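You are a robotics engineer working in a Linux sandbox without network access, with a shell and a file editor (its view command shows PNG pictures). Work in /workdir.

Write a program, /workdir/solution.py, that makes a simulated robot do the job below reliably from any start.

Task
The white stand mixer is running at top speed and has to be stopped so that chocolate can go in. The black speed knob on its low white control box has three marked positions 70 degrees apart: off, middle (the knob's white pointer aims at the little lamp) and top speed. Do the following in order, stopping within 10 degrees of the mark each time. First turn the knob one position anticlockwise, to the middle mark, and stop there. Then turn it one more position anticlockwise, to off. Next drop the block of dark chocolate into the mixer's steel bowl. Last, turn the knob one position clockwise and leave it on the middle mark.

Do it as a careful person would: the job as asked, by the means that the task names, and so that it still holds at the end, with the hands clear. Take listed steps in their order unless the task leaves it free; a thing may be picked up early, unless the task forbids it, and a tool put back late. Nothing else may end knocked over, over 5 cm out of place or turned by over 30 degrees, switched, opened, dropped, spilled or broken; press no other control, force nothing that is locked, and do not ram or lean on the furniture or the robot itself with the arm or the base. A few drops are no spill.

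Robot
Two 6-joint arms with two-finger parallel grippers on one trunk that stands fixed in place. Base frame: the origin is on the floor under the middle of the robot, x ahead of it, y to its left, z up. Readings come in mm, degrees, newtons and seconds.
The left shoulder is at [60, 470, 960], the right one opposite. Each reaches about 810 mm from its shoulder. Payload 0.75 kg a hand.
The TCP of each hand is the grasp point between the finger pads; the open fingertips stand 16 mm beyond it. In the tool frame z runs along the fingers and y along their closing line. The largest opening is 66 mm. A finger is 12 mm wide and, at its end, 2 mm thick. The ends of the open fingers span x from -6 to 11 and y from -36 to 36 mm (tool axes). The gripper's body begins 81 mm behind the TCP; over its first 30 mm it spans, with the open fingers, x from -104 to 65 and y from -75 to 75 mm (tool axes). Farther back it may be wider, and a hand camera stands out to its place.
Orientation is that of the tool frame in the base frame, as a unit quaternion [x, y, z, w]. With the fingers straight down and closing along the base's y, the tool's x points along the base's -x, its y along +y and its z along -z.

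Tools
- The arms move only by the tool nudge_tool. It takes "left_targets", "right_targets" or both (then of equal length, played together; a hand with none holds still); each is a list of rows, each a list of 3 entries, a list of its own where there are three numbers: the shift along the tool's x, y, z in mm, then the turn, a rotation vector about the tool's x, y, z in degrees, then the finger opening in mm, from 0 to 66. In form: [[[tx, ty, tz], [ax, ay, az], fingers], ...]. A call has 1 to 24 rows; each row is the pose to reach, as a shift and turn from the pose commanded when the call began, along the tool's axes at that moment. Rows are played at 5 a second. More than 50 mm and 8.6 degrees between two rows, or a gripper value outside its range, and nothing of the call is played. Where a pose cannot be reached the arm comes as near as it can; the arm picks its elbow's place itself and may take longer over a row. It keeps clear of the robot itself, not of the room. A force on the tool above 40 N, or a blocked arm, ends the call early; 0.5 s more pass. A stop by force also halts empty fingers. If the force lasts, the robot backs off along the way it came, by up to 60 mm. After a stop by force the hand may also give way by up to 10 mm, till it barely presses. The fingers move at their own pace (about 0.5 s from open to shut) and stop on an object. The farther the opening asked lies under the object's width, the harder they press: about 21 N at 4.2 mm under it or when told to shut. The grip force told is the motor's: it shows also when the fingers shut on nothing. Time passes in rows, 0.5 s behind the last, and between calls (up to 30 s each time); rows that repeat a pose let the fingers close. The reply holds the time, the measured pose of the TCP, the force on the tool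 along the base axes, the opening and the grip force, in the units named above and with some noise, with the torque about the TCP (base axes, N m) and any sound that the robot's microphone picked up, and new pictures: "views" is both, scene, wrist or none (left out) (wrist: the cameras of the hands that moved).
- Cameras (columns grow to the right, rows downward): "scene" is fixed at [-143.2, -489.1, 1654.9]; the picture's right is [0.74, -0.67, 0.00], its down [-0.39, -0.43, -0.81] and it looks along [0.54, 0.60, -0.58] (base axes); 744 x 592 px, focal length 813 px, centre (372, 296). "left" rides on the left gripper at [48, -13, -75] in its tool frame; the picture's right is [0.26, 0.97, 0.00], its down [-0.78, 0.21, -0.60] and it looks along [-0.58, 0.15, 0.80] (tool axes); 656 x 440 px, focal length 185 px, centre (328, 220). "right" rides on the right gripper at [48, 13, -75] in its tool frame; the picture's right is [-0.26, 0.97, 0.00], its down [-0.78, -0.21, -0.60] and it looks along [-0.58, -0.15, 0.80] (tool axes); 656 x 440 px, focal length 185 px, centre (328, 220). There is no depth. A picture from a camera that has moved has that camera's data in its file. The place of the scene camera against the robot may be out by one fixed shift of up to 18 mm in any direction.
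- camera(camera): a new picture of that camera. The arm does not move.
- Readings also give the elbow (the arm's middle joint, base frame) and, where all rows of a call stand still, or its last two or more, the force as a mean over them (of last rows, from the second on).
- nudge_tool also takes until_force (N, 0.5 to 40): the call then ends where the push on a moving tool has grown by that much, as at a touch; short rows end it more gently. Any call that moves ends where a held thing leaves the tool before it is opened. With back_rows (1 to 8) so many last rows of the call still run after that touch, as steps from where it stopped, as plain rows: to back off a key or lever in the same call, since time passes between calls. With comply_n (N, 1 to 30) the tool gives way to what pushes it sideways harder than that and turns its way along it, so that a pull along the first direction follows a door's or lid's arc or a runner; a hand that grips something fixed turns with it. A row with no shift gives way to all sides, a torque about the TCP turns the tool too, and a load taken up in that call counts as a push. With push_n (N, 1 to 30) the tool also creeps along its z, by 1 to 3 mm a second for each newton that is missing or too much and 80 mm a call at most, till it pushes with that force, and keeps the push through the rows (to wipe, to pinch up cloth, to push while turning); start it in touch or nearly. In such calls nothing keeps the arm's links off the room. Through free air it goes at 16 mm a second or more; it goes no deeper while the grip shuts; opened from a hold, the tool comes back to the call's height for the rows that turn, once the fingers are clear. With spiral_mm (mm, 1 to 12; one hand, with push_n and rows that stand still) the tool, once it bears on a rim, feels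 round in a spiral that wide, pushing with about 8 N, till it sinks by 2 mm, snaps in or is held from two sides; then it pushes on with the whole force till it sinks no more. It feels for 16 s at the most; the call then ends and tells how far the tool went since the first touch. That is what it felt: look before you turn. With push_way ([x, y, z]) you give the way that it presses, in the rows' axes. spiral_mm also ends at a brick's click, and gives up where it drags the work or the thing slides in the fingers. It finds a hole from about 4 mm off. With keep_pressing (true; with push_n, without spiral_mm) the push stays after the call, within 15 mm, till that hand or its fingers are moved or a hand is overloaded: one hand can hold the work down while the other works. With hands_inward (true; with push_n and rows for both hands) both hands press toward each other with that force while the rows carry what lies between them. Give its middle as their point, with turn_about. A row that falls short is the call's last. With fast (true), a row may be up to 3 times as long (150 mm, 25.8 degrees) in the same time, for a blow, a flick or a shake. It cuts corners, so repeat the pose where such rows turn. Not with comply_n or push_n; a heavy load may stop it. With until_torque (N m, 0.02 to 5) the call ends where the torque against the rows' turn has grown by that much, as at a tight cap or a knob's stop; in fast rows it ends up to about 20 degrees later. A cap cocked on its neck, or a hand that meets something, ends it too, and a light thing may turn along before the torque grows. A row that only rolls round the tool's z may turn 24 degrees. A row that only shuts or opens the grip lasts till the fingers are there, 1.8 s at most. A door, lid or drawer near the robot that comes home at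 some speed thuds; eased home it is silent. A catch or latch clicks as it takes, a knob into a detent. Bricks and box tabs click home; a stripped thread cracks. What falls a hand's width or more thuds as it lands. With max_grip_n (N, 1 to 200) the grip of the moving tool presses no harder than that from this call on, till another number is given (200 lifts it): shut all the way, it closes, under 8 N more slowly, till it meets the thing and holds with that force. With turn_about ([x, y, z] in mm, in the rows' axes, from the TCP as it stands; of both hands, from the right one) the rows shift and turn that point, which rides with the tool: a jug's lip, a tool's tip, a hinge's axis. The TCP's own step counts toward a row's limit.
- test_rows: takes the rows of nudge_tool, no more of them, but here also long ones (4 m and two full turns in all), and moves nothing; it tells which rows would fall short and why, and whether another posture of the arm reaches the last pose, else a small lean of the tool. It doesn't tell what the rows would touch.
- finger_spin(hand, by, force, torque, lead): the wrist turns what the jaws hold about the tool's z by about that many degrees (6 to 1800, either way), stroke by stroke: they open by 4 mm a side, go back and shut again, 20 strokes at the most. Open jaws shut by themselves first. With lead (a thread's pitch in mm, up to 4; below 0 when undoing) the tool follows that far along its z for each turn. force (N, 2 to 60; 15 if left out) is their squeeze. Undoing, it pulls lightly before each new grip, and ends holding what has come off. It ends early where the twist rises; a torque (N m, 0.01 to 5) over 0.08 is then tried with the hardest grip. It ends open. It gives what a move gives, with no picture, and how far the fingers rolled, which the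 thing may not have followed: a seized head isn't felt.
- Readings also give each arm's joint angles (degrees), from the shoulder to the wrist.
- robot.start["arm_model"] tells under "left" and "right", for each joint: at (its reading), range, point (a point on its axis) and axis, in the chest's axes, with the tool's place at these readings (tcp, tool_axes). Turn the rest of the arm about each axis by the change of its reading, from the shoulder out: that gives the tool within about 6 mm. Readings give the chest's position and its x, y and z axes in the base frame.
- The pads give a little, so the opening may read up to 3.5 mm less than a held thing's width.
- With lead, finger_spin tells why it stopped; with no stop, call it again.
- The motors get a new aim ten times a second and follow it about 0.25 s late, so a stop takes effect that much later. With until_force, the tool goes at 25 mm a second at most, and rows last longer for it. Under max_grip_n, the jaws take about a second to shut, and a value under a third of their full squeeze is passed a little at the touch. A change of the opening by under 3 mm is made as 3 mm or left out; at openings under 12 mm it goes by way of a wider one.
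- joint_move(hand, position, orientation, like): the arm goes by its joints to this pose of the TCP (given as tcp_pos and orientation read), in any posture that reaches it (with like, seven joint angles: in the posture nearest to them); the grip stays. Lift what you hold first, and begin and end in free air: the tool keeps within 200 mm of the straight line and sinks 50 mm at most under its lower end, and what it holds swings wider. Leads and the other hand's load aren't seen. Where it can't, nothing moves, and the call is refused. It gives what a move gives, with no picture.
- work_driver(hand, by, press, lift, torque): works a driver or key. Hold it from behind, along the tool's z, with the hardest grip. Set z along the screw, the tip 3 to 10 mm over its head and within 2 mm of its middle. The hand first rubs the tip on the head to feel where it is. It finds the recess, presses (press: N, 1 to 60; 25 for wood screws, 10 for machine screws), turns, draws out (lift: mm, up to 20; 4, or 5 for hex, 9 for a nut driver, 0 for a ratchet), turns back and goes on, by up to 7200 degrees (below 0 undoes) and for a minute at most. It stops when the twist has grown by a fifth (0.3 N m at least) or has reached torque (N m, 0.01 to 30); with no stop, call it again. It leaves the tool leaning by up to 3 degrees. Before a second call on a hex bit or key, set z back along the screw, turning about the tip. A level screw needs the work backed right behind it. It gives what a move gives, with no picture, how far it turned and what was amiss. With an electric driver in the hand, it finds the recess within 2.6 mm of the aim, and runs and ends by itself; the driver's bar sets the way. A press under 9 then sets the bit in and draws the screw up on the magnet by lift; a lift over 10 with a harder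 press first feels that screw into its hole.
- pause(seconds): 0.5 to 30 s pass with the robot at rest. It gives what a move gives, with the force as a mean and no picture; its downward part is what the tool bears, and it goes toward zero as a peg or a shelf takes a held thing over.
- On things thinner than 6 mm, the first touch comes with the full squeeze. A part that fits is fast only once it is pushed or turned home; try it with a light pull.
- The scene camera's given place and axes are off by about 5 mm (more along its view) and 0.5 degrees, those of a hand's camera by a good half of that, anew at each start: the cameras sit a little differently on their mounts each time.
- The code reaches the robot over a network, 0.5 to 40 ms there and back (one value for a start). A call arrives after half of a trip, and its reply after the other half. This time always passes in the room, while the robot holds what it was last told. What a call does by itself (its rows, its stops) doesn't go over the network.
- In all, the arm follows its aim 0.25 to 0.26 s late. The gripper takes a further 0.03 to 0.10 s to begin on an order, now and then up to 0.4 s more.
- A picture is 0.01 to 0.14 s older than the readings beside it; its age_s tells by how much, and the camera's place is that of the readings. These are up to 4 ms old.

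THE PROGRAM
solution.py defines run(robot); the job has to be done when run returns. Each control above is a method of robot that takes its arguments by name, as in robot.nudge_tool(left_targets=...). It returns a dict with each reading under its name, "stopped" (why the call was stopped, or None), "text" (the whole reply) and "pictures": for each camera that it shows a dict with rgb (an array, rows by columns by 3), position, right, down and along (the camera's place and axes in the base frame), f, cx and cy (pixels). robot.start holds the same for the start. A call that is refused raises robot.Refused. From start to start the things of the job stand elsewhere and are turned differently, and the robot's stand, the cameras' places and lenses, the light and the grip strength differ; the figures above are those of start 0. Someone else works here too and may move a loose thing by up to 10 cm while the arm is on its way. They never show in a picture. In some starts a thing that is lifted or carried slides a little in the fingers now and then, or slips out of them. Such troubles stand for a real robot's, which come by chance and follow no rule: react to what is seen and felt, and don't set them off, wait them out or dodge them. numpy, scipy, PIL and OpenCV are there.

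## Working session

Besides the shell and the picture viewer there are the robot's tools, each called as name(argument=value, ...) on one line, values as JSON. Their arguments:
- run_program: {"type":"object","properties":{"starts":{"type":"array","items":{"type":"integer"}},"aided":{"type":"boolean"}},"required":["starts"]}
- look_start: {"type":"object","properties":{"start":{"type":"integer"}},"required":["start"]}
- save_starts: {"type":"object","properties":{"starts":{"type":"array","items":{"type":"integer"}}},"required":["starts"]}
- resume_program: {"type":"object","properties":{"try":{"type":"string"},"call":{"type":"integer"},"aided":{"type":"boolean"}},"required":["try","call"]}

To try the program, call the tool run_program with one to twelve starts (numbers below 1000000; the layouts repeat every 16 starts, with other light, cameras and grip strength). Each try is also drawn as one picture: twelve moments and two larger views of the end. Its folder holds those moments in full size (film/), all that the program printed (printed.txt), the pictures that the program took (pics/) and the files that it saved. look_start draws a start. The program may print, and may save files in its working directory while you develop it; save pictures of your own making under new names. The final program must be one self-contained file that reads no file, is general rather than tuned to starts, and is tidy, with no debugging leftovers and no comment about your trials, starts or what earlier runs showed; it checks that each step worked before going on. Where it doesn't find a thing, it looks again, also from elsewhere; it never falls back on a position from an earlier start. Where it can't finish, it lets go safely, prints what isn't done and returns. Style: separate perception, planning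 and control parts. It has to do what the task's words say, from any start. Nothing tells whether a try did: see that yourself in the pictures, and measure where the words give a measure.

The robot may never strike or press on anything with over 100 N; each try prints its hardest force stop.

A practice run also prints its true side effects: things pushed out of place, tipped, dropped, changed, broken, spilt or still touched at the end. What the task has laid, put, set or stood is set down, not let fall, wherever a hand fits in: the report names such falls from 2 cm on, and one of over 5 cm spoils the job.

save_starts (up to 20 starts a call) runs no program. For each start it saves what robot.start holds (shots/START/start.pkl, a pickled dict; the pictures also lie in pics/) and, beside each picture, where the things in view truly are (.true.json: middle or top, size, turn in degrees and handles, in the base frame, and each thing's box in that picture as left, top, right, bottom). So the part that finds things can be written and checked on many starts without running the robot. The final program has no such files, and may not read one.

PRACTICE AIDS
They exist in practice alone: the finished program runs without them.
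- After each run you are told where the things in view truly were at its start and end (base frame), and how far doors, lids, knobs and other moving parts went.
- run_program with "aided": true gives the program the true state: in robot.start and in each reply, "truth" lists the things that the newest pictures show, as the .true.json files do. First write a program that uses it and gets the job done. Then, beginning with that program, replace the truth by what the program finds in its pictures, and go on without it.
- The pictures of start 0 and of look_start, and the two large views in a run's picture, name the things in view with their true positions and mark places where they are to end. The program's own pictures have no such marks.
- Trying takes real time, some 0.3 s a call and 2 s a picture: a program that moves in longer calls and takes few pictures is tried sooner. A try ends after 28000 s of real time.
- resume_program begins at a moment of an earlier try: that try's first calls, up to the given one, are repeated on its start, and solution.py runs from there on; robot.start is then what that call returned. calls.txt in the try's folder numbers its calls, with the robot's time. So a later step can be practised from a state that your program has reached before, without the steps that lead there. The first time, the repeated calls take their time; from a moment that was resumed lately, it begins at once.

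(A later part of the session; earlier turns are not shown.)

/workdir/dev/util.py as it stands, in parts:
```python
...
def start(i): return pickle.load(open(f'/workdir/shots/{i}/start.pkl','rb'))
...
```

```bash
cd /workdir; cmp solution.py dev/sol.py && echo same; for s in 124 125 126 127 130 133 136 139 140 141 142 143; do echo "$s printed: $(wc -c < runs/016_start$s/printed.txt) bytes, pics $(ls runs/016_start$s/pics/*.png | wc -l)"; done; ls runs/016_start127 runs/016_start127/pics | head -120; tail -50 runs/016_start127/calls.txt | cut -c1-170
```

```text
same
124 printed: 0 bytes, pics 43
125 printed: 0 bytes, pics 43
126 printed: 0 bytes, pics 34
127 printed: 0 bytes, pics 38
130 printed: 0 bytes, pics 34
133 printed: 0 bytes, pics 38
136 printed: 0 bytes, pics 43
139 printed: 0 bytes, pics 34
140 printed: 0 bytes, pics 43
141 printed: 0 bytes, pics 38
142 printed: 0 bytes, pics 35
143 printed: 0 bytes, pics 39
runs/016_start127:
calls.txt
film
film.png
pics
printed.txt
solution.py

runs/016_start127/pics:
000_left.json
000_left.png
000_right.json
000_right.png
000_scene.json
000_scene.png
002_right.json
002_right.png
003_scene.json
003_scene.png
005_right.json
005_right.png
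008_right.json
008_right.png
010_right.json
010_right.png
013_right.json
013_right.png
015_right.json
015_right.png
019_right.json
019_right.png
021_right.json
021_right.png
030_right.json
030_right.png
032_right.json
032_right.png
036_right.json
036_right.png
039_right.json
039_right.png
050_right.json
050_right.png
053_right.json
053_right.png
056_right.json
056_right.png
058_right.json
058_right.png
062_right.json
062_right.png
072_right.json
072_right.png
075_right.json
075_right.png
077_right.json
077_right.png
081_right.json
081_right.png
083_right.json
083_right.png
088_right.json
088_right.png
092_right.json
092_right.png
100_right.json
100_right.png
103_right.json
103_right.png
105_right.json
105_right.png
107_right.json
107_right.png
109_right.json
109_right.png
112_right.json
112_right.png
114_right.json
114_right.png
118_right.json
118_right.png
120_right.json
120_right.png
128_right.json
128_right.png
57 99.4 s nudge_tool
58 99.4 s camera
59 103.5 s nudge_tool
60 103.5 s camera
61 106.7 s nudge_tool
62 106.7 s camera
63 108.0 s nudge_tool
64 111.9 s nudge_tool
65 112.0 s camera
66 114.2 s nudge_tool
67 114.2 s camera
68 115.8 s nudge_tool
69 117.0 s nudge_tool
70 119.1 s nudge_tool
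71 119.1 s camera
72 124.6 s nudge_tool
73 125.5 s nudge_tool
74 125.5 s camera
75 128.5 s nudge_tool
76 130.0 s nudge_tool
77 132.0 s nudge_tool
78 135.3 s nudge_tool
79 137.6 s nudge_tool
80 139.6 s nudge_tool
81 139.6 s camera
82 143.7 s nudge_tool
83 143.7 s camera
84 146.9 s nudge_tool
85 146.9 s camera
86 149.2 s nudge_tool
87 149.2 s camera
88 151.1 s nudge_tool
89 151.1 s camera
90 153.4 s nudge_tool
91 153.4 s camera
92 156.3 s nudge_tool
93 156.3 s camera
94 158.7 s nudge_tool
95 161.7 s nudge_tool
96 161.7 s camera
97 163.4 s nudge_tool
98 163.4 s camera
99 165.3 s nudge_tool
100 166.4 s nudge_tool
101 171.2 s nudge_tool
102 172.7 s nudge_tool
103 174.6 s nudge_tool
104 176.2 s nudge_tool
105 176.2 s camera
106 178.5 s nudge_tool
```

View /workdir/runs/016_start127/film.png

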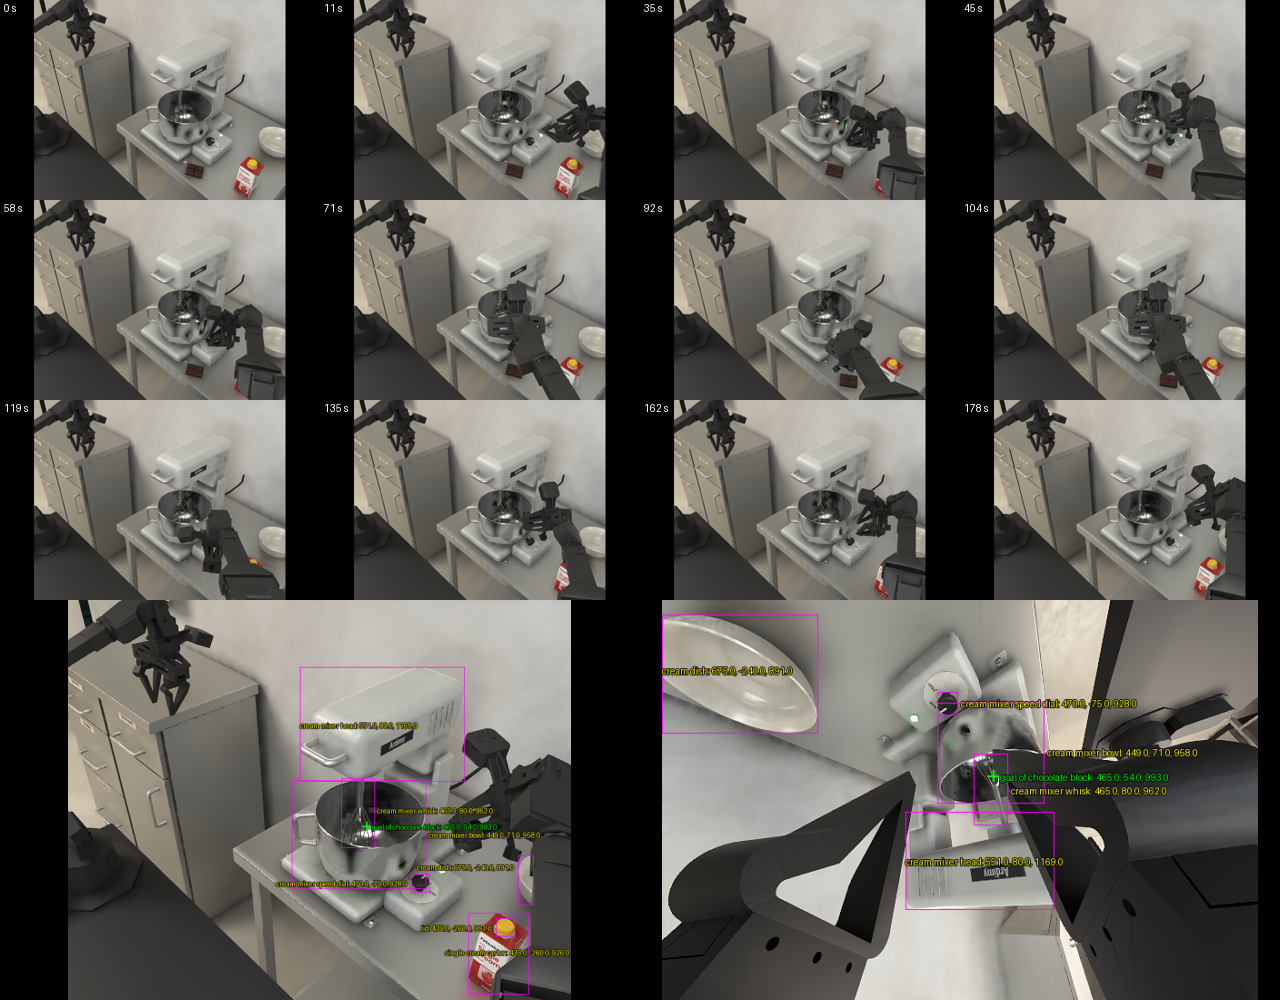

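```bash
cd /workdir && grep -n "^def \|^class \|    def " solution.py | sed -n 60,200p
```

```text
532:def tint(view, first, second):
538:def blobs(mask, least):
546:def find_carton(view):
561:def chocolate_shapes():
568:def fit_resting(view, middle, level, lie, tilt):
572:    def height(axes):
578:        def place(x):
586:def find_chocolate(view):
613:def follow_chocolate(view, chocolate):
615:    def place(x):
624:def find_load(view, tool, held):
626:    def place(x):
643:def skin(first, second, pitch):
656:def hand_points(opening):
670:def chocolate_points():
675:def to_box(points, low, high, rounding=0.0):
681:def to_post(points, axis, radius, bottom, top):
687:class World:
697:    def __init__(self, kinematics, mixer):
704:    def reaches(self, pose):
707:    def in_mouth(self, point):
710:    def to_bowl(self, points):
718:    def to_whisk(self, points):
723:    def to_tall(self, points):
732:    def to_low(self, points):
736:    def to_things(self, points):
739:    def clearance(self, poses, points):
745:def overhang(point):
750:def between(first, last, pitch=20.0, swing=5.0):
757:def through(stops, **steps):
761:def swing(world, stops):
771:def plan_route(world, first, last, points):
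791:def plan_retreat(world, tool, points):
800:def within_reach(world, pose):
819:def at_knob(hold, back=0.0):
827:def stroke_poses(stroke):
832:def plan_stroke(world, sweep):
839:    def gap(i, j, lean, back):
876:def grasp_options(chocolate):
892:def plan_grasp(world, chocolate):
922:def slide_ways(world, chocolate):
940:def plan_slide(world, chocolate):
946:    def fits(pose, gap):
974:def loaded_points(held):
980:def plan_drop(world, held):
1023:class Unfinished(Exception):
1027:class Halted(Exception):
1031:class Arm:
1041:    def __init__(self, robot):
1053:    def take(self, reply):
1058:    def joints(self):
1062:    def pose(self):
1065:    def led(self, joints):
1072:    def play(self, commands):
1088:    def follow(self, poses, free=True):
1104:    def settle(self, goal, within):
1110:    def grip(self, opening):
1116:    def picture(self):
1122:    def view(self, picture, tool):
1130:class Job:
1142:    def __init__(self, robot):
1157:    def tool(self):
1161:    def points(self):
1164:    def move(self, poses, within=None, free=True):
1170:    def travel(self, goal, within=None):
1180:    def sighted(self, tool):
1185:    def look(self):
1195:    def go_to(self, place, tilt, azimuth):
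1198:    def look_from(self, place, tilt, azimuth):
1204:    def back_off(self):
1214:    def find_the_mixer(self):
1234:    def find_the_bowl(self):
1244:    def scan_table(self, look):
1253:    def find_the_chocolate(self, go):
1258:    def survey(self):
1266:    def read_pointer(self, hold):
1276:    def make_stroke(self, stroke):
1292:    def set_knob(self, mark):
1307:    def holds_chocolate(self):
1310:    def lose_load(self):
1314:    def load_has_slid(self):
1320:    def sight_chocolate(self, chocolate):
1325:    def take(self, chocolate):
1338:    def draw_out(self, chocolate, slide):
1352:    def close_in(self, chocolate, grasp):
1367:    def pick(self, chocolate, grasp):
1379:    def carry(self):
1395:    def add_chocolate(self):
1412:    def persist(self, step):
1424:    def withdraw(self):
1438:def run(robot):
```

```bash
cd /workdir && sed -n 1020,1452p solution.py
```

```text
# Control
# ======================================================================================

class Unfinished(Exception):
    """The job cannot be carried on."""


class Halted(Exception):
    """A move was refused, or stopped before its end."""


class Arm:
    """Moves the right hand through true poses in the base frame, and takes its pictures.

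    Friction makes each joint trail its command by an angle that depends on the way it turns,
    so the commands lead by that angle; the angle is learnt further from every free move.
    """

    LEADS = ((-0.2, -2.1, -0.4, 0.4, -0.4, -0.4), (0.0, 0.05, 0.4, 0.7, 0.1, 0.1))  # joint falling, rising
    SHOULDER_SAG = -0.004  # more lead for each mm that the wrist is farther out than 450 mm

    def __init__(self, robot):
        self.robot = robot
        self.kinematics = Kinematics(robot.start)
        self.leads = np.array(self.LEADS)
        self.rising = np.ones(6, int)
        self.offsets = np.zeros(6)  # from the read joint angles to the true ones
        self.shift = np.zeros(3)  # from where those put the tool to where it was last seen
        self.opening = FULL_OPENING
        self.take(robot.start)
        self.command = self.read
        self.given_mount = self.mount = self.read.inverse() @ View(robot.start["pictures"]["right"]).pose

    def take(self, reply):
        self.read = Pose(reply["right_tcp_pos"], Rotation.from_quat(reply["right_orientation"]).as_matrix())
        self.width = reply["right_grip_width"]

    @property
    def joints(self):
        return self.kinematics.joints(self.read)

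    @property
    def pose(self):
        return self.kinematics.pose(self.joints + self.offsets).shifted(self.shift)

    def led(self, joints):
        """The command that brings the joints to these readings."""
        lead = self.leads[self.rising, np.arange(6)]
        wrist = self.kinematics.wrist(self.kinematics.pose(joints))
        lead[1] += self.SHOULDER_SAG * (np.hypot(*wrist[:2]) - 450)
        return self.kinematics.pose(joints + lead)

    def play(self, commands):
        """Sends commanded poses as rows; a stop leaves the command where the arm has come to."""
        for first in range(0, len(commands), 24):
            part = commands[first:first + 24]
            steps = [self.command.inverse() @ pose for pose in part]
            rows = [[step.p.tolist(), turn_of(step.R).tolist(), self.opening] for step in steps]
            try:
                reply = self.robot.nudge_tool(right_targets=rows)
            except self.robot.Refused as refusal:
                raise Halted(refusal) from refusal
            self.take(reply)
            self.command = part[-1]
            if reply["stopped"] or "out of reach" in reply["text"]:
                self.command = self.read
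                raise Halted(reply["stopped"] or "out of reach")

    def follow(self, poses, free=True):
        """Moves through the poses; free tells that the hand touches nothing."""
        anchor, driven = self.joints, np.zeros(6, bool)
        commands = [self.command]
        for pose in poses:
            goal = self.kinematics.joints(pose.shifted(-self.shift)) - self.offsets
            moves = np.abs(goal - anchor) > 0.08
            self.rising = np.where(moves, goal > anchor, self.rising)
            anchor, driven = np.where(moves, goal, anchor), driven | moves
            commands += between(commands[-1], self.led(goal), 45.0, 8.0)
        self.play(commands[1:] + commands[-1:])
        if free:
            miss = np.clip(goal - self.joints, -1, 1) * driven
            self.leads[self.rising, np.arange(6)] += 0.9 * miss
            self.leads[1 - self.rising, np.arange(6)] += 0.4 * miss

    def settle(self, goal, within):
        """Corrects the last few millimetres."""
        for _ in range(3):
            if np.linalg.norm(self.pose.p - goal.p) > within:
                self.follow([goal])

    def grip(self, opening):
        """Sets the opening, which is kept through later moves, and tells what it has come to."""
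        self.opening = float(opening)
        self.play([self.command] * 2)
        return self.width

    def picture(self):
        """A picture of the hand's camera; the readings are brought up to its moment."""
        picture = self.robot.camera(camera="right")["pictures"]["right"]
        self.read = View(picture).pose @ self.given_mount.inverse()
        return picture

    def view(self, picture, tool):
        """The picture as taken with the tool at this pose."""
        view = View(picture)
        view.pose = tool @ self.mount
        view.cover_hand(tool, self.width)
        return view


class Job:
    """The steps of the job, each checked before the next begins."""

    # Where the hand looks from: place, tilt and azimuth.  The search is in the base frame.
    SEARCH = [((300, -420, 1180), 35, -125), ((300, -290, 1230), 25, -135), ((330, -400, 1240), 30, -105),
              ((270, -400, 1240), 30, -160)]
    OVERVIEW = (-45, -105, 200), 32, -108
    BOWL_LOOKS = [[((-60, -110, 190), 54, -92), ((-150, -20, 190), 54, -130)],
                  [((-20, -120, 230), 45, -80), ((-120, -70, 230), 45, -115)]]
    TABLE_LOOKS = [((-95, -95, 170), 8, -135), ((-150, -20, 170), 8, -135), ((-60, -190, 180), 8, -150),
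                   ((-20, -60, 170), 12, -115)]

    def __init__(self, robot):
        self.robot = robot
        self.arm = Arm(robot)
        self.world = None
        self.calibration = None
        self.halt = None  # a stop that the hand has not yet backed off from
        self.load = None  # the pose of the held chocolate in the tool frame
        self.grasp = None  # how it was taken
        self.places = []  # where it was found at each go
        self.slides = 0  # how often it was drawn over the table
        self.over_bowl = False  # whether it was over the bowl's mouth when it was last held

    # ---- moving and looking ----------------------------------------------------------

    @property
    def tool(self):
        return self.world.mixer.inverse() @ self.arm.pose

    @property
    def points(self):
        return hand_points(self.arm.width) if self.load is None else loaded_points(self.load)

    def move(self, poses, within=None, free=True):
        poses = [self.world.mixer @ pose for pose in poses]
        self.arm.follow(poses, free)
        if within:
            self.arm.settle(poses[-1], within)

    def travel(self, goal, within=None):
        self.arm.shift = np.zeros(3)
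        route = plan_route(self.world, self.tool, goal, self.points)
        if route is None:
            self.move(plan_retreat(self.world, self.tool, self.points))
            route = plan_route(self.world, self.tool, goal, self.points)
        if route is None:
            raise Unfinished("there is no clear way for the hand")
        self.move(route, within)

    def sighted(self, tool):
        """Takes note of where the tool truly is now."""
        self.arm.offsets, self.world.mixer = self.calibration.add(self.arm.joints, tool)
        self.arm.shift += self.world.mixer(tool.p) - self.arm.pose.p

    def look(self):
        """A view from the hand, and whether the mixer in it has told the hand's true pose."""
        view = self.arm.view(self.arm.picture(), self.tool)
        doubt = (5.0, 2.0) if len(self.calibration.sightings) < 3 else (2.5, 1.0)
        true = locate_hand(view, self.tool, *doubt)
        if true is not None:
            self.sighted(true)
            view.pose = true @ self.arm.mount
        return view, true is not None

    def go_to(self, place, tilt, azimuth):
        self.travel(within_reach(self.world, Pose(place, leaning(tilt, azimuth))))

    def look_from(self, place, tilt, azimuth):
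        self.go_to(place, tilt, azimuth)
        if self.arm.opening < FULL_OPENING:
            self.arm.grip(FULL_OPENING)
        return self.look()[0]

    def back_off(self):
        """After a stop: lets go of all but the chocolate, and gets into free air."""
        if self.load is not None and not self.holds_chocolate():
            self.lose_load()
        if self.load is None:
            self.arm.grip(min(max(self.arm.width + 16, KNOB_OPENING), FULL_OPENING))
        self.move(plan_retreat(self.world, self.tool, self.points), free=False)

    # ---- finding the things ----------------------------------------------------------

    def find_the_mixer(self):
        arm, pictures = self.arm, [self.robot.start["pictures"]["right"]]
        for place, tilt, azimuth in self.SEARCH:
            arm.follow(between(arm.pose, Pose(place, leaning(tilt, azimuth)), 30.0, 6.0))
            pictures.append(arm.picture())
            lightest = dict(pictures[-1], rgb=np.max([picture["rgb"] for picture in pictures], 0))
            arm.mount = find_mount(lightest, arm.read, arm.width) or arm.mount
            seen = (find_mixer(View(self.robot.camera(camera="scene")["pictures"]["scene"]), 0.5)
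                    or find_mixer(arm.view(pictures[-1], arm.pose), 3.0))
            if seen is None:
                continue
            self.world = World(arm.kinematics, upright(seen.p, bearing(seen.R[:, 0])))
            self.go_to(*self.OVERVIEW)
            near = find_mixer(arm.view(arm.picture(), arm.pose), 3.0)
            if near is not None:
                self.calibration = Calibration(arm.kinematics, upright(near.p, bearing(near.R[:, 0])))
                self.sighted(near.inverse() @ arm.pose)
                return
        raise Unfinished("the mixer was not found")

    def find_the_bowl(self):
        """Takes note of where the bowl and its handle are, and tells whether it showed."""
        for looks in self.BOWL_LOOKS:
            views = [self.look_from(*look) for look in looks]
            bowl = find_bowl(views)
            if bowl is not None:
                self.world.bowl, self.world.handle = bowl, find_handle(views, bowl)
                return True
        return False

    def scan_table(self, look):
        """Takes note of the carton, and tells where the chocolate lies if it shows outside the bowl."""
        view = self.look_from(*look)
        self.world.carton = find_carton(view) or self.world.carton
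        chocolate = find_chocolate(view)
        if chocolate is None or self.world.in_mouth(view.on_level(view.project(chocolate.p), RIM_LEVEL)):
            return None
        return chocolate

    def find_the_chocolate(self, go):
        """Looks from one place after another until it shows; each new go begins at the next place."""
        first = go % len(self.TABLE_LOOKS)
        return next(filter(None, map(self.scan_table, self.TABLE_LOOKS[first:] + self.TABLE_LOOKS[:first])), None)

    def survey(self):
        """Looks at what stands around the knob."""
        if not self.find_the_bowl():
            raise Unfinished("the bowl was not found")
        self.scan_table(self.TABLE_LOOKS[0])

    # ---- the knob --------------------------------------------------------------------

    def read_pointer(self, hold):
        """Backs off above the knob and reads its angle."""
        for azimuth in (hold.azimuth, -115.0, -140.0):
            self.travel(within_reach(self.world, at_knob(Hold(30.0, azimuth, 0.0), 95.0)))
            view, located = self.look()
            angle = pointer_angle(view) if located else None
            if angle is not None:
                return angle
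        raise Unfinished("the knob's pointer cannot be seen")

    def make_stroke(self, stroke):
        self.arm.grip(KNOB_OPENING)
        self.travel(at_knob(stroke.first, PERCH))
        self.look()
        self.move(between(self.tool, at_knob(stroke.first, 35.0), 12.0), within=4.0)
        self.look()
        self.move(between(self.tool, at_knob(stroke.first), 8.0), within=1.8)
        if abs(self.arm.grip(0) - 2 * KNOB_RADIUS) < 4:
            self.move(stroke_poses(stroke)[1:], free=False)
            hold = stroke.last
        else:
            hold = stroke.first
        self.arm.grip(KNOB_OPENING)
        self.move(through([self.tool, at_knob(hold, 35.0), at_knob(hold, PERCH)], pitch=12.0))
        return hold

    def set_knob(self, mark):
        """Turns the knob to a mark, lets go of it and sees that it is there."""
        hold = Hold(30.0, -115.0, 0.0)
        for _ in range(8):
            angle = self.read_pointer(hold)
            if abs(mark - angle) < 5.5:
                return
            stroke = plan_stroke(self.world, min(mark, OFF - 2.0) - angle)  # short of the knob's end stop
            if stroke is None:
                raise Unfinished("there is no room to turn the knob")
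            hold = self.make_stroke(stroke)
        raise Unfinished("the knob does not come to its mark")

    # ---- the chocolate ---------------------------------------------------------------

    def holds_chocolate(self):
        return -5.5 < self.arm.grip(0) - self.grasp.width < 3.0

    def lose_load(self):
        self.over_bowl = self.world.in_mouth(self.tool(self.load.p))
        self.load = None

    def load_has_slid(self):
        """Looks at how the chocolate sits in the fingers."""
        before = self.load(chocolate_points())
        self.load = find_load(self.look()[0], self.tool, self.load) or self.load
        return np.linalg.norm(self.load(chocolate_points()) - before, axis=1).max() > 4

    def sight_chocolate(self, chocolate):
        """Its exact pose, or None if it does not show there; a place that it was twice found at is trusted."""
        unmoved = len(self.places) > 1 and np.linalg.norm(self.places[-1] - self.places[-2]) < 6
        return follow_chocolate(self.look()[0], chocolate) or (chocolate if unmoved else None)

    def take(self, chocolate):
        """Picks the chocolate up or, where room is short, draws it into the open for the next go."""
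        self.places.append(chocolate.p)
        grasp = plan_grasp(self.world, chocolate)
        cramped = grasp is None or (grasp.merit < FAIR_GRASP and self.slides < 3)
        slide = plan_slide(self.world, chocolate) if cramped else None
        if slide is not None:
            self.draw_out(chocolate, slide)
        elif grasp is not None:
            self.pick(chocolate, grasp)
        else:
            raise Unfinished("there is no room to take the chocolate")

    def draw_out(self, chocolate, slide):
        """Presses lightly on the chocolate and slides it; leaves it if it is no longer where it was."""
        self.arm.grip(0)
        self.travel(slide.pose.shifted(60 * slide.way_out))
        seen = self.sight_chocolate(chocolate)
        if seen is None:
            return
        touch = slide.pose.shifted(seen.p - chocolate.p)
        self.move(between(self.tool, touch.shifted(15 * slide.way_out), 8.0), within=2.5)
        pressed = touch.shifted(-UP * min(5.0 + 2 * self.slides, 10.0))
        self.slides += 1
        self.move(through([self.tool, pressed, pressed.shifted(slide.shift)], pitch=6.0), free=False)
        self.move(between(self.tool, touch.shifted(slide.shift + 60 * slide.way_out), 12.0))

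    def close_in(self, chocolate, grasp):
        """Lowers the open fingers beside the chocolate; tells its pose, or None if it is no longer there."""
        held = grasp.pose.inverse() @ chocolate
        for height in (30, 0):
            chocolate = self.sight_chocolate(chocolate)
            if chocolate is None:
                return None
            self.grasp = grasp._replace(pose=chocolate @ held.inverse())
            way = between(self.tool, self.grasp.pose.shifted(height * grasp.way_out), 8.0)
            self.move(way, within=2.5 if height else None, free=height > 0)
        short = self.tool.p[2] - self.grasp.pose.p[2]
        if short > 2.5:
            self.move([self.grasp.pose.shifted(-UP * min(short, 6.0))], free=False)
        return chocolate

    def pick(self, chocolate, grasp):
        """Grips the chocolate and lifts it, or comes up empty."""
        above = grasp.pose.shifted(80 * grasp.way_out)
        self.arm.grip(grasp.opening)
        self.travel(above)
        chocolate = self.close_in(chocolate, grasp)
        if chocolate is not None and self.holds_chocolate():
            self.load = self.tool.inverse() @ chocolate
        else:
            self.arm.grip(grasp.opening)
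        self.move(between(self.tool, above, 12.0))

    def carry(self):
        """Takes the chocolate into the bowl's mouth and lets it go."""
        self.load_has_slid()
        for _ in range(3):
            drop = plan_drop(self.world, self.load)
            if drop is None:
                raise Unfinished("there is no room to drop the chocolate")
            self.travel(drop.outside, within=4.0)
            if not self.load_has_slid():
                break
        self.move(between(self.tool, drop.over, 12.0), within=3.0)
        self.move(between(self.tool, drop.release, 8.0))
        self.lose_load()
        self.arm.grip(min(self.grasp.width + 14, FULL_OPENING))
        self.move(through([self.tool, drop.over, drop.outside], pitch=12.0))

    def add_chocolate(self):
        """Goes on until the chocolate was let go over the bowl's mouth and lies nowhere else."""
        for go in range(10):
            if self.load is None:
                self.find_the_bowl()
                chocolate = self.find_the_chocolate(go)
                if chocolate is None and self.over_bowl:
                    return
                if chocolate is None:
                    raise Unfinished("the chocolate was not found")
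                self.take(chocolate)
            if self.load is not None:
                self.carry()
        raise Unfinished("the chocolate does not stay in the fingers")

    # ---- the whole job ---------------------------------------------------------------

    def persist(self, step):
        """Carries out a step; after a stop it backs off and begins the step anew."""
        for _ in range(8):
            try:
                if self.halt and self.world:
                    self.back_off()
                self.halt = None
                return step()
            except Halted as halt:
                self.halt = halt
        raise Unfinished(f"the arm is stopped again and again ({self.halt})")

    def withdraw(self):
        """Puts the chocolate back if it is still held, and takes the hand out of the way."""
        if self.world is None:
            return
        if self.load is not None:
            above = self.grasp.pose.shifted(80 * self.grasp.way_out)
            self.travel(above)
            self.move(between(self.tool, self.grasp.pose, 8.0), free=False)
            self.load = None
            self.arm.grip(self.grasp.opening)
            self.move(between(self.tool, above, 12.0))
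        self.go_to(*self.OVERVIEW)


def run(robot):
    job = Job(robot)
    steps = [("find the mixer", job.find_the_mixer),
             ("find the bowl", job.survey),
             ("turn the knob to the middle mark", lambda: job.set_knob(MIDDLE)),
             ("turn the knob to off", lambda: job.set_knob(OFF)),
             ("drop the chocolate into the bowl", job.add_chocolate),
             ("turn the knob back to the middle mark", lambda: job.set_knob(MIDDLE))]
    for plan in (steps, [("take the hand away", job.withdraw)]):
        for number, (_, step) in enumerate(plan):
            try:
                job.persist(step)
            except Unfinished as trouble:
                print(f"Not done: {'; '.join(name for name, _ in plan[number:])}.  Reason: {trouble}.")
                break
```

```bash
cd /workdir && python3 - <<'E'
import json,glob
f=sorted(glob.glob('shots/0/**/*scene.true.json',recursive=True))[0]
print(open(f).read()[:900])
E
for s in 124 125 126 127 130 133 136 139 140 141 142 143; do echo -n "$s: "; awk 'NR<=48{printf "%s", substr($4,1,1)}' runs/016_start$s/calls.txt; echo " last $(tail -1 runs/016_start$s/calls.txt)"; done; head -3 runs/016_start127/calls.txt
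```

```text
{"time_s": 0.0, "things": [{"name": "cream mixer speed dial", "centre": [520.0, -75.0, 928.0], "handles": [[520.0, -75.0, 932.0]], "moves": "turns", "axis": [0.0, 0.0, -1.0], "pivot": [520.0, -75.0, 910.0], "now": 140.0, "shut_open": [0.0, 140.0], "box": [522, 398, 548, 424]}, {"name": "chocolate block", "centre": [409.0, -128.0, 868.0], "size": [60.0, 44.0, 17.0], "yaw": -89.0, "tilt": 0, "foot_top_z": [860.0, 877.0], "box": [474, 488, 536, 543]}, {"name": "cream mixer bowl", "centre": [504.0, 93.0, 958.0], "size": [254.0, 208.0, 135.0], "yaw": -106.0, "tilt": 0, "foot_top_z": [890.0, 1025.0], "handles": [[537.0, 207.0, 978.0]], "box": [362, 260, 524, 418]}, {"name": "lid", "centre": [485.0, -260.0, 991.0], "size": [27.0, 27.0, 11.0], "yaw": -90.0, "tilt": 0, "foot_top_z": [985.0, 996.0], "box": [644, 462, 672, 487]}, {"name": "single cream carton", "centre": [485.0, -260.0, 926.0], "si
124: nccncncncncncnncnncnnnnnnnnncnncncnnnnnnnnncncnn last 141 193.4 s nudge_tool
125: nccncncncncncnncncnnnnnnncncnncncnnnnnnncnncncnc last 120 202.7 s nudge_tool
126: nccncncncncncnncncnnnnnncncnncncnnnnnnncnncncncn last 93 148.1 s nudge_tool
127: nccncncncncncnncncnnnnnncncnncnncnnnnnnncnncncnc last 106 178.5 s nudge_tool
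130: nccncncncncncnncncnnnnnncncnncncnnnnnncnncncncnn last 92 155.6 s nudge_tool
133: nccncncncncncnncncnnnnnncncnncncnnnnnnncnncncncn last 109 176.6 s nudge_tool
136: nccncncncncncnncncnnnnnncnncnncnnnnnncncnncncnnn last 137 199.2 s nudge_tool
139: nccncncncncncnncncnnnnnnnnncncnncnncnnnnnnnncnnc last 98 153.7 s nudge_tool
140: nccncncncncncnncncnnnnnnncnncncnnnnnnnncncnncnnn last 132 185.5 s nudge_tool
141: nccncncncncncnncncnnnnnncncnncncnnnnnncnncncncnn last 102 167.8 s nudge_tool
142: nccncncncncncnncncnnnnnnncncnncncnnnnnnncnncncnc last 96 152.8 s nudge_tool
143: nccncncncncncnncncnnnnnncncnncnnncnnnnnnnnncnncn last 111 187.1 s nudge_tool
1 3.0 s nudge_tool
2 3.0 s camera
3 3.1 s camera
```

```bash
cd /workdir && cat > dev/peek.py <<'E'
import numpy as np
from scipy.spatial.transform import Rotation


def run(robot):
    truth = robot.camera(camera="scene")["truth"]
    things = truth["things"] if isinstance(truth, dict) else truth
    bowl = np.array(next(t for t in things if "bowl" in t["name"])["centre"])
    quat = Rotation.from_matrix(np.column_stack([(0, 1, 0), (1, 0, 0), (0, 0, -1)])).as_quat().tolist()
    for dx in (-20, -110):
        robot.joint_move(hand="left", position=[bowl[0] + dx, bowl[1] + 235, 1230], orientation=quat)
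        truth = robot.camera(camera="left")["truth"]
        things = truth["things"] if isinstance(truth, dict) else truth
        seen = [t["centre"] for t in things if "chocolate" in t["name"]]
        print("bowl", bowl, "chocolate", seen)
        if seen:
            return
E
cp dev/peek.py solution.py
```

```text
(no output)
```

resume_program(try="016_start127", call=106, aided=true)

```text
start 127: the program crashed; ended at 179 s after 2 calls; force stops 0; side effects: none; picture: runs/017_start127/film.png
truly, at the start (base frame, mm): cream mixer speed dial middle [470.0, -75.0, 928.0], turned to 140.0 degrees (shut 0.0, open 140.0); chocolate block middle [366.0, -96.0, 868.0], turned -62.0 degrees; cream mixer bowl middle [449.0, 71.0, 958.0], turned -47.0 degrees; lid middle [435.0, -260.0, 991.0], turned -90.0 degrees; single cream carton middle [435.0, -260.0, 926.0], turned -90.0 degrees
truly, at the end (base frame, mm): cream mixer speed dial middle [470.0, -75.0, 928.0], turned to 69.8 degrees (shut 0.0, open 140.0); cream mixer bowl middle [449.0, 71.0, 958.0], turned -46.0 degrees; lid middle [435.0, -260.0, 991.0], turned -90.0 degrees; single cream carton middle [435.0, -260.0, 926.0], turned -90.0 degrees; cream mixer head middle [551.0, 80.0, 1169.0], turned to -0.0 degrees (shut 0.0, open 58.0); cream mixer whisk middle [465.0, 80.0, 962.0], turned to 79364.1 degrees (shut 0.0, open 360.0); cream dish middle [675.0, -240.0, 891.0], turned -90.0 degrees
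truly, parts that move: cream mixer speed dial turns from 0 (shut) to 140 (open) degrees: 140 at the start, 2.6 to 140 on the way, 69.8 at the end; cream mixer head turns from 0 (shut) to 58 (open) degrees: -0 at the start, -0 to -0 on the way, -0 at the end; cream mixer whisk turns from 0 (shut) to 360 (open) degrees: 21224.4 at the start, 21224.4 to 79364.1 on the way, 79364.1 at the end
Traceback (most recent call last):
  File "solution.py", line 11, in run
    robot.joint_move(hand="left", position=[bowl[0] + dx, bowl[1] + 235, 1230], orientation=quat)
    ~~~~~~~~~~~~~~~~^^^^^^^^^^^^^^^^^^^^^^^^^^^^^^^^^^^^^^^^^^^^^^^^^^^^^^^^^^^^^^^^^^^^^^^^^^^^^
Refused: it found no way there; nothing moved
```

```bash
cd /workdir && cat > dev/peek.py <<'E'
import numpy as np
from scipy.spatial.transform import Rotation


def things_of(reply):
    truth = reply["truth"]
    return truth["things"] if isinstance(truth, dict) else truth


def run(robot):
    bowl = np.array(next(t for t in things_of(robot.camera(camera="scene")) if "bowl" in t["name"])["centre"])
    R = Rotation.from_euler("y", -25, degrees=True) * Rotation.from_matrix(np.column_stack([(0, 1, 0), (1, 0, 0), (0, 0, -1)]))
    for dx, dy, z in ((-20, 225, 1180), (-110, 200, 1200), (20, 210, 1200)):
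        try:
            robot.joint_move(hand="left", position=[bowl[0] + dx, bowl[1] + dy, z], orientation=R.as_quat().tolist())
        except robot.Refused as refusal:
            print("refused", refusal)
            continue
        seen = [t["centre"] for t in things_of(robot.camera(camera="left")) if "chocolate" in t["name"]]
        print("bowl", bowl, "chocolate", seen)
        if seen:
            return
E
cp dev/peek.py solution.py
```

```text
(no output)
```

resume_program(try="016_start127", call=106, aided=true)

```text
start 127: the program ran to its end; ended at 180 s after 3 calls; force stops 0; side effects: none; picture: runs/018_start127/film.png
truly, at the start (base frame, mm): cream mixer speed dial middle [470.0, -75.0, 928.0], turned to 140.0 degrees (shut 0.0, open 140.0); chocolate block middle [366.0, -96.0, 868.0], turned -62.0 degrees; cream mixer bowl middle [449.0, 71.0, 958.0], turned -47.0 degrees; lid middle [435.0, -260.0, 991.0], turned -90.0 degrees; single cream carton middle [435.0, -260.0, 926.0], turned -90.0 degrees
truly, at the end (base frame, mm): cream mixer speed dial middle [470.0, -75.0, 928.0], turned to 69.8 degrees (shut 0.0, open 140.0); chocolate block middle [476.0, 20.0, 902.0], turned -169.0 degrees; cream mixer bowl middle [449.0, 71.0, 958.0], turned -46.0 degrees; lid middle [435.0, -260.0, 991.0], turned -90.0 degrees; single cream carton middle [435.0, -260.0, 926.0], turned -90.0 degrees; cream mixer head middle [551.0, 80.0, 1169.0], turned to -0.0 degrees (shut 0.0, open 58.0); cream mixer whisk middle [465.0, 80.0, 962.0], turned to 80416.6 degrees (shut 0.0, open 360.0); cream dish middle [675.0, -240.0, 891.0], turned -90.0 degrees
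truly, parts that move: cream mixer speed dial turns from 0 (shut) to 140 (open) degrees: 140 at the start, 69.8 to 140 on the way, 69.8 at the end; cream mixer head turns from 0 (shut) to 58 (open) degrees: -0 at the start, -0 to -0 on the way, -0 at the end; cream mixer whisk turns from 0 (shut) to 360 (open) degrees: 79314.6 at the start, 79314.6 to 80416.6 on the way, 80416.6 at the end
bowl [449.  71. 958.] chocolate [[476.0, 20.0, 902.0]]
```

resume_program(try="016_start133", call=109, aided=true)

```text
start 133: the program ran to its end; ended at 178 s after 3 calls; force stops 0; side effects: none; picture: runs/019_start133/film.png
truly, at the start (base frame, mm): cream mixer speed dial middle [520.0, -25.0, 928.0], turned to 140.0 degrees (shut 0.0, open 140.0); chocolate block middle [468.0, -131.0, 868.0], turned 17.0 degrees; cream mixer bowl middle [506.0, 115.0, 958.0], turned 29.0 degrees; lid middle [485.0, -210.0, 991.0], turned -90.0 degrees; single cream carton middle [485.0, -210.0, 926.0], turned -90.0 degrees; cream mixer whisk middle [515.0, 130.0, 962.0], turned to 9889.7 degrees (shut 0.0, open 360.0)
truly, at the end (base frame, mm): cream mixer speed dial middle [520.0, -25.0, 928.0], turned to 73.9 degrees (shut 0.0, open 140.0); chocolate block middle [527.0, 97.0, 902.0], turned -57.0 degrees; cream mixer bowl middle [506.0, 115.0, 958.0], turned 30.0 degrees; single cream carton middle [485.0, -210.0, 926.0], turned -90.0 degrees; cream mixer head middle [601.0, 130.0, 1169.0], turned to -0.0 degrees (shut 0.0, open 58.0); cream mixer whisk middle [515.0, 130.0, 962.0], turned to 81974.2 degrees (shut 0.0, open 360.0); cream dish middle [725.0, -190.0, 891.0], turned -90.0 degrees
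truly, parts that move: cream mixer speed dial turns from 0 (shut) to 140 (open) degrees: 140 at the start, 2.5 to 140 on the way, 73.9 at the end; cream mixer whisk turns from 0 (shut) to 360 (open) degrees: 9889.7 at the start, 9889.7 to 81974.2 on the way, 81974.2 at the end; cream mixer head turns from 0 (shut) to 58 (open) degrees: -0 at the start, -0 to -0 on the way, -0 at the end
bowl [506. 115. 958.] chocolate [[527.0, 97.0, 902.0]]
```

resume_program(try="016_start141", call=102, aided=true)

```text
start 141: the program ran to its end; ended at 169 s after 3 calls; force stops 0; side effects: none; picture: runs/020_start141/film.png
truly, at the start (base frame, mm): cream mixer speed dial middle [470.0, -75.0, 928.0], turned to 140.0 degrees (shut 0.0, open 140.0); chocolate block middle [385.0, -91.0, 868.0], turned -58.0 degrees; cream mixer bowl middle [472.0, 65.0, 958.0], turned 32.0 degrees; single cream carton middle [435.0, -260.0, 926.0], turned -90.0 degrees
truly, at the end (base frame, mm): cream mixer speed dial middle [470.0, -75.0, 928.0], turned to 72.9 degrees (shut 0.0, open 140.0); chocolate block middle [520.0, 86.0, 902.0], turned -162.0 degrees; cream mixer bowl middle [472.0, 65.0, 958.0], turned 32.0 degrees; lid middle [435.0, -260.0, 991.0], turned -90.0 degrees; single cream carton middle [435.0, -260.0, 926.0], turned -90.0 degrees; cream mixer head middle [551.0, 80.0, 1169.0], turned to -0.0 degrees (shut 0.0, open 58.0); cream mixer whisk middle [465.0, 80.0, 962.0], turned to 78262.2 degrees (shut 0.0, open 360.0); cream dish middle [675.0, -240.0, 891.0], turned -90.0 degrees
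truly, parts that move: cream mixer speed dial turns from 0 (shut) to 140 (open) degrees: 140 at the start, 3 to 140 on the way, 72.9 at the end; cream mixer head turns from 0 (shut) to 58 (open) degrees: -0 at the start, -0 to -0 on the way, -0 at the end; cream mixer whisk turns from 0 (shut) to 360 (open) degrees: 21733.8 at the start, 21733.8 to 78262.2 on the way, 78262.2 at the end
bowl [472.  65. 958.] chocolate [[520.0, 86.0, 902.0]]
```

resume_program(try="016_start142", call=96, aided=true)

```text
start 142: the program ran to its end; ended at 154 s after 3 calls; force stops 0; side effects: none; picture: runs/021_start142/film.png
truly, at the start (base frame, mm): cream mixer speed dial middle [520.0, -75.0, 928.0], turned to 140.0 degrees (shut 0.0, open 140.0); chocolate block middle [406.0, -203.0, 868.0], turned -9.0 degrees; cream mixer bowl middle [529.0, 100.0, 958.0], turned 89.0 degrees; lid middle [485.0, -260.0, 991.0], turned -90.0 degrees; single cream carton middle [485.0, -260.0, 926.0], turned -90.0 degrees
truly, at the end (base frame, mm): cream mixer speed dial middle [520.0, -75.0, 928.0], turned to 71.8 degrees (shut 0.0, open 140.0); chocolate block middle [540.0, 146.0, 902.0], turned 39.0 degrees; cream mixer bowl middle [528.0, 100.0, 958.0], turned 89.0 degrees; lid middle [485.0, -260.0, 991.0], turned -90.0 degrees; single cream carton middle [485.0, -260.0, 926.0], turned -90.0 degrees; cream mixer head middle [601.0, 80.0, 1169.0], turned to -0.0 degrees (shut 0.0, open 58.0); cream mixer whisk middle [515.0, 80.0, 962.0], turned to 81295.7 degrees (shut 0.0, open 360.0); cream dish middle [725.0, -240.0, 891.0], turned -90.0 degrees
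truly, parts that move: cream mixer speed dial turns from 0 (shut) to 140 (open) degrees: 140 at the start, 2 to 140 on the way, 71.8 at the end; cream mixer head turns from 0 (shut) to 58 (open) degrees: -0 at the start, -0 to -0 on the way, -0 at the end; cream mixer whisk turns from 0 (shut) to 360 (open) degrees: 23545.1 at the start, 23545.1 to 81295.7 on the way, 81295.7 at the end
bowl [528. 100. 958.] chocolate [[540.0, 146.0, 902.0]]
```

```bash
cd /workdir && cp dev/sol.py solution.py && cmp solution.py dev/sol.py && echo restored
```

```text
restored
```

View /workdir/runs/016_start139/film.png

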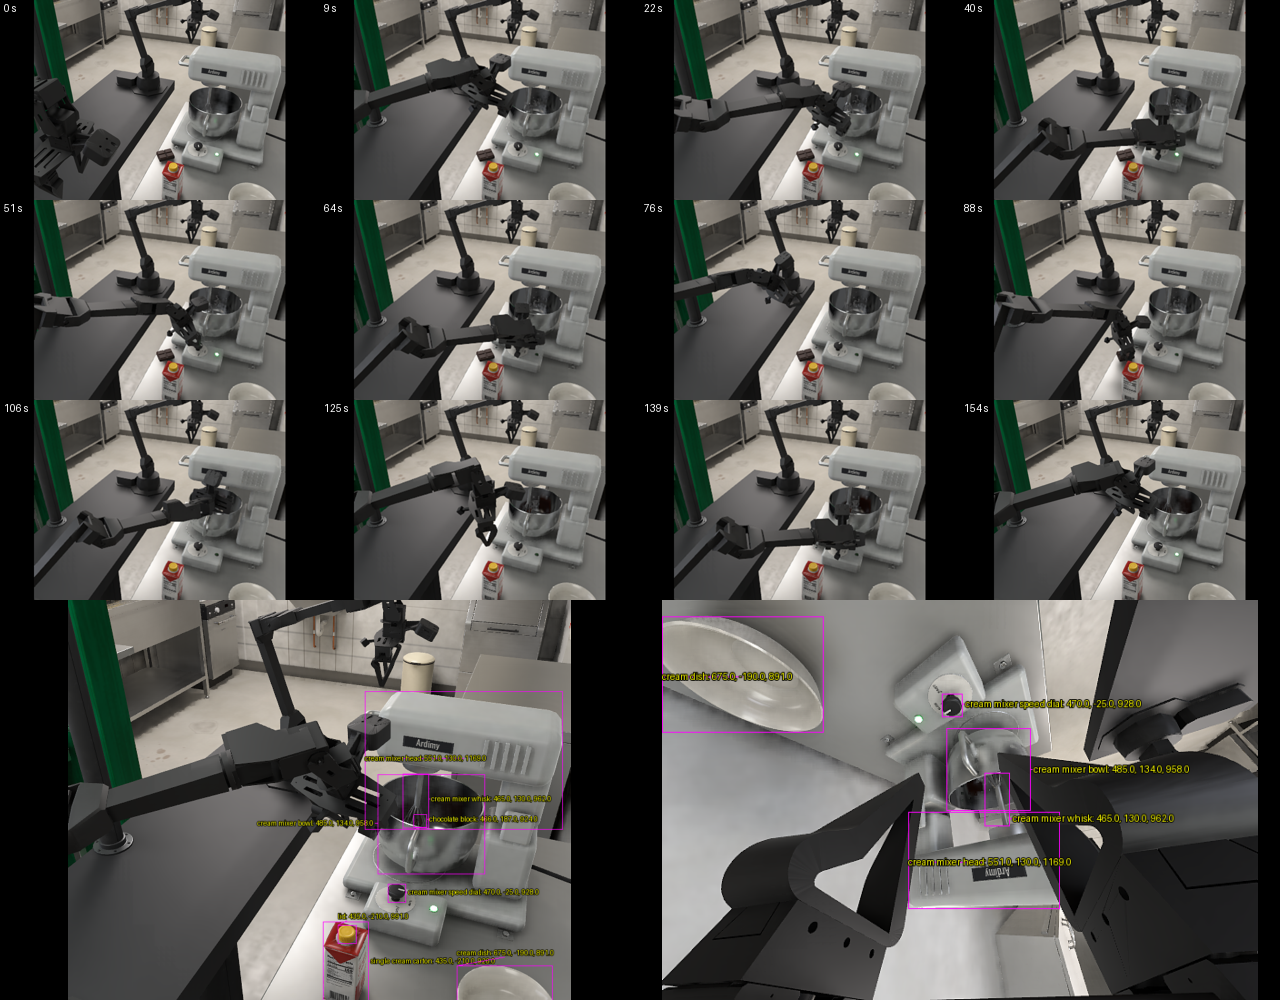

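```bash
cd /workdir
python3 - <<'E'
import re
for s in (124,125,126,127,130,133,136,139,140,141,142,143):
    rows=[l.split() for l in open(f'runs/016_start{s}/calls.txt')]
    seq=''.join(r[3][0] for r in rows)
    runs=list(re.finditer('n{5,}',seq))
    for a,b in zip(runs,runs[1:]):
        if seq[a.end():b.start()].count('c')>=4:
            print(s,'middle stop read at call',a.end()+1,rows[a.end()][1],'s; total',len(seq)); break
E
cat > dev/still.py <<'E'
def run(robot):
    robot.pause(seconds=0.5)
E
cp dev/still.py solution.py
```

```text
124 middle stop read at call 44 58.6 s; total 141
125 middle stop read at call 26 39.2 s; total 120
126 middle stop read at call 25 38.5 s; total 93
127 middle stop read at call 25 40.0 s; total 106
130 middle stop read at call 25 38.7 s; total 92
133 middle stop read at call 25 40.7 s; total 109
136 middle stop read at call 38 54.4 s; total 137
139 middle stop read at call 28 43.5 s; total 98
140 middle stop read at call 40 53.5 s; total 132
141 middle stop read at call 25 39.1 s; total 102
142 middle stop read at call 26 41.0 s; total 96
143 middle stop read at call 25 39.5 s; total 111
```

resume_program(try="016_start124", call=44)

```text
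start 124: the program ran to its end; ended at 60 s after 1 calls; force stops 0; side effects: none; picture: runs/022_start124/film.png
truly, at the start (base frame, mm): cream mixer speed dial middle [570.0, -125.0, 928.0], turned to 140.0 degrees (shut 0.0, open 140.0); chocolate block middle [463.0, -178.0, 868.0], turned 95.0 degrees; cream mixer bowl middle [566.0, 20.0, 958.0], turned 55.0 degrees; lid middle [535.0, -310.0, 991.0], turned -90.0 degrees; single cream carton middle [535.0, -310.0, 926.0], turned -90.0 degrees
truly, at the end (base frame, mm): cream mixer speed dial middle [570.0, -125.0, 928.0], turned to 71.0 degrees (shut 0.0, open 140.0); chocolate block middle [463.0, -178.0, 868.0], turned 95.0 degrees; cream mixer bowl middle [566.0, 20.0, 958.0], turned 55.0 degrees; lid middle [535.0, -310.0, 991.0], turned -90.0 degrees; single cream carton middle [535.0, -310.0, 926.0], turned -90.0 degrees; cream mixer whisk middle [565.0, 30.0, 962.0], turned to 88231.5 degrees (shut 0.0, open 360.0); cream mixer head middle [651.0, 30.0, 1169.0], turned to -0.0 degrees (shut 0.0, open 58.0); cream dish middle [775.0, -290.0, 891.0], turned -90.0 degrees
truly, parts that move: cream mixer speed dial turns from 0 (shut) to 140 (open) degrees: 140 at the start, 71 to 140 on the way, 71 at the end; cream mixer head turns from 0 (shut) to 58 (open) degrees: -0 at the start, -0 to -0 on the way, -0 at the end; cream mixer whisk turns from 0 (shut) to 360 (open) degrees: 21238.5 at the start, 21238.5 to 88231.5 on the way, 88231.5 at the end
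```

resume_program(try="016_start125", call=26)

```text
start 125: the program ran to its end; ended at 40 s after 1 calls; force stops 0; side effects: none; picture: runs/023_start125/film.png
truly, at the start (base frame, mm): cream mixer speed dial middle [470.0, -75.0, 928.0], turned to 140.0 degrees (shut 0.0, open 140.0); chocolate block middle [385.0, -91.0, 868.0], turned -58.0 degrees; cream mixer bowl middle [472.0, 65.0, 958.0], turned 32.0 degrees; lid middle [435.0, -260.0, 991.0], turned -90.0 degrees; single cream carton middle [435.0, -260.0, 926.0], turned -90.0 degrees
truly, at the end (base frame, mm): cream mixer speed dial middle [470.0, -75.0, 928.0], turned to 68.6 degrees (shut 0.0, open 140.0); chocolate block middle [385.0, -91.0, 868.0], turned -58.0 degrees; cream mixer bowl middle [472.0, 65.0, 958.0], turned 32.0 degrees; single cream carton middle [435.0, -260.0, 926.0], turned -90.0 degrees; cream mixer whisk middle [465.0, 80.0, 962.0], turned to 61324.9 degrees (shut 0.0, open 360.0); cream mixer head middle [551.0, 80.0, 1169.0], turned to -0.0 degrees (shut 0.0, open 58.0); cream dish middle [675.0, -240.0, 891.0], turned -90.0 degrees
truly, parts that move: cream mixer speed dial turns from 0 (shut) to 140 (open) degrees: 140 at the start, 68.6 to 140 on the way, 68.6 at the end; cream mixer head turns from 0 (shut) to 58 (open) degrees: -0 at the start, -0 to -0 on the way, -0 at the end; cream mixer whisk turns from 0 (shut) to 360 (open) degrees: 20828.2 at the start, 20828.2 to 61324.9 on the way, 61324.9 at the end
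```

resume_program(try="016_start126", call=25)

```text
start 126: the program ran to its end; ended at 40 s after 1 calls; force stops 0; side effects: none; picture: runs/024_start126/film.png
truly, at the start (base frame, mm): cream mixer speed dial middle [520.0, -75.0, 928.0], turned to 140.0 degrees (shut 0.0, open 140.0); chocolate block middle [406.0, -203.0, 868.0], turned -10.0 degrees; cream mixer bowl middle [529.0, 100.0, 958.0], turned 89.0 degrees; lid middle [485.0, -260.0, 991.0], turned -90.0 degrees; single cream carton middle [485.0, -260.0, 926.0], turned -90.0 degrees; cream mixer head middle [601.0, 80.0, 1169.0], turned to -0.0 degrees (shut 0.0, open 58.0); cream mixer whisk middle [515.0, 80.0, 962.0], turned to 10314.2 degrees (shut 0.0, open 360.0)
truly, at the end (base frame, mm): cream mixer speed dial middle [520.0, -75.0, 928.0], turned to 68.2 degrees (shut 0.0, open 140.0); chocolate block middle [406.0, -203.0, 868.0], turned -10.0 degrees; cream mixer bowl middle [529.0, 100.0, 958.0], turned 89.0 degrees; lid middle [485.0, -260.0, 991.0], turned -90.0 degrees; single cream carton middle [485.0, -260.0, 926.0], turned -90.0 degrees; cream mixer whisk middle [515.0, 80.0, 962.0], turned to 60709.1 degrees (shut 0.0, open 360.0); cream mixer head middle [601.0, 80.0, 1169.0], turned to -0.0 degrees (shut 0.0, open 58.0); cream dish middle [725.0, -240.0, 891.0], turned -90.0 degrees
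truly, parts that move: cream mixer speed dial turns from 0 (shut) to 140 (open) degrees: 140 at the start, 68.2 to 140 on the way, 68.2 at the end; cream mixer head turns from 0 (shut) to 58 (open) degrees: -0 at the start, -0 to -0 on the way, -0 at the end; cream mixer whisk turns from 0 (shut) to 360 (open) degrees: 10314.2 at the start, 10314.2 to 60709.1 on the way, 60709.1 at the end
```

resume_program(try="016_start127", call=25)

```text
start 127: the program ran to its end; ended at 41 s after 1 calls; force stops 0; side effects: none; picture: runs/025_start127/film.png
truly, at the start (base frame, mm): cream mixer speed dial middle [470.0, -75.0, 928.0], turned to 140.0 degrees (shut 0.0, open 140.0); chocolate block middle [366.0, -96.0, 868.0], turned -62.0 degrees; cream mixer bowl middle [449.0, 71.0, 958.0], turned -47.0 degrees; lid middle [435.0, -260.0, 991.0], turned -90.0 degrees; single cream carton middle [435.0, -260.0, 926.0], turned -90.0 degrees
truly, at the end (base frame, mm): cream mixer speed dial middle [470.0, -75.0, 928.0], turned to 70.3 degrees (shut 0.0, open 140.0); chocolate block middle [366.0, -96.0, 868.0], turned -62.0 degrees; cream mixer bowl middle [449.0, 71.0, 958.0], turned -47.0 degrees; single cream carton middle [435.0, -260.0, 926.0], turned -90.0 degrees; cream mixer whisk middle [465.0, 80.0, 962.0], turned to 62010.3 degrees (shut 0.0, open 360.0); cream mixer head middle [551.0, 80.0, 1169.0], turned to -0.0 degrees (shut 0.0, open 58.0); cream dish middle [675.0, -240.0, 891.0], turned -90.0 degrees
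truly, parts that move: cream mixer speed dial turns from 0 (shut) to 140 (open) degrees: 140 at the start, 70.3 to 140 on the way, 70.3 at the end; cream mixer head turns from 0 (shut) to 58 (open) degrees: -0 at the start, -0 to -0 on the way, -0 at the end; cream mixer whisk turns from 0 (shut) to 360 (open) degrees: 21224.4 at the start, 21224.4 to 62010.3 on the way, 62010.3 at the end
```

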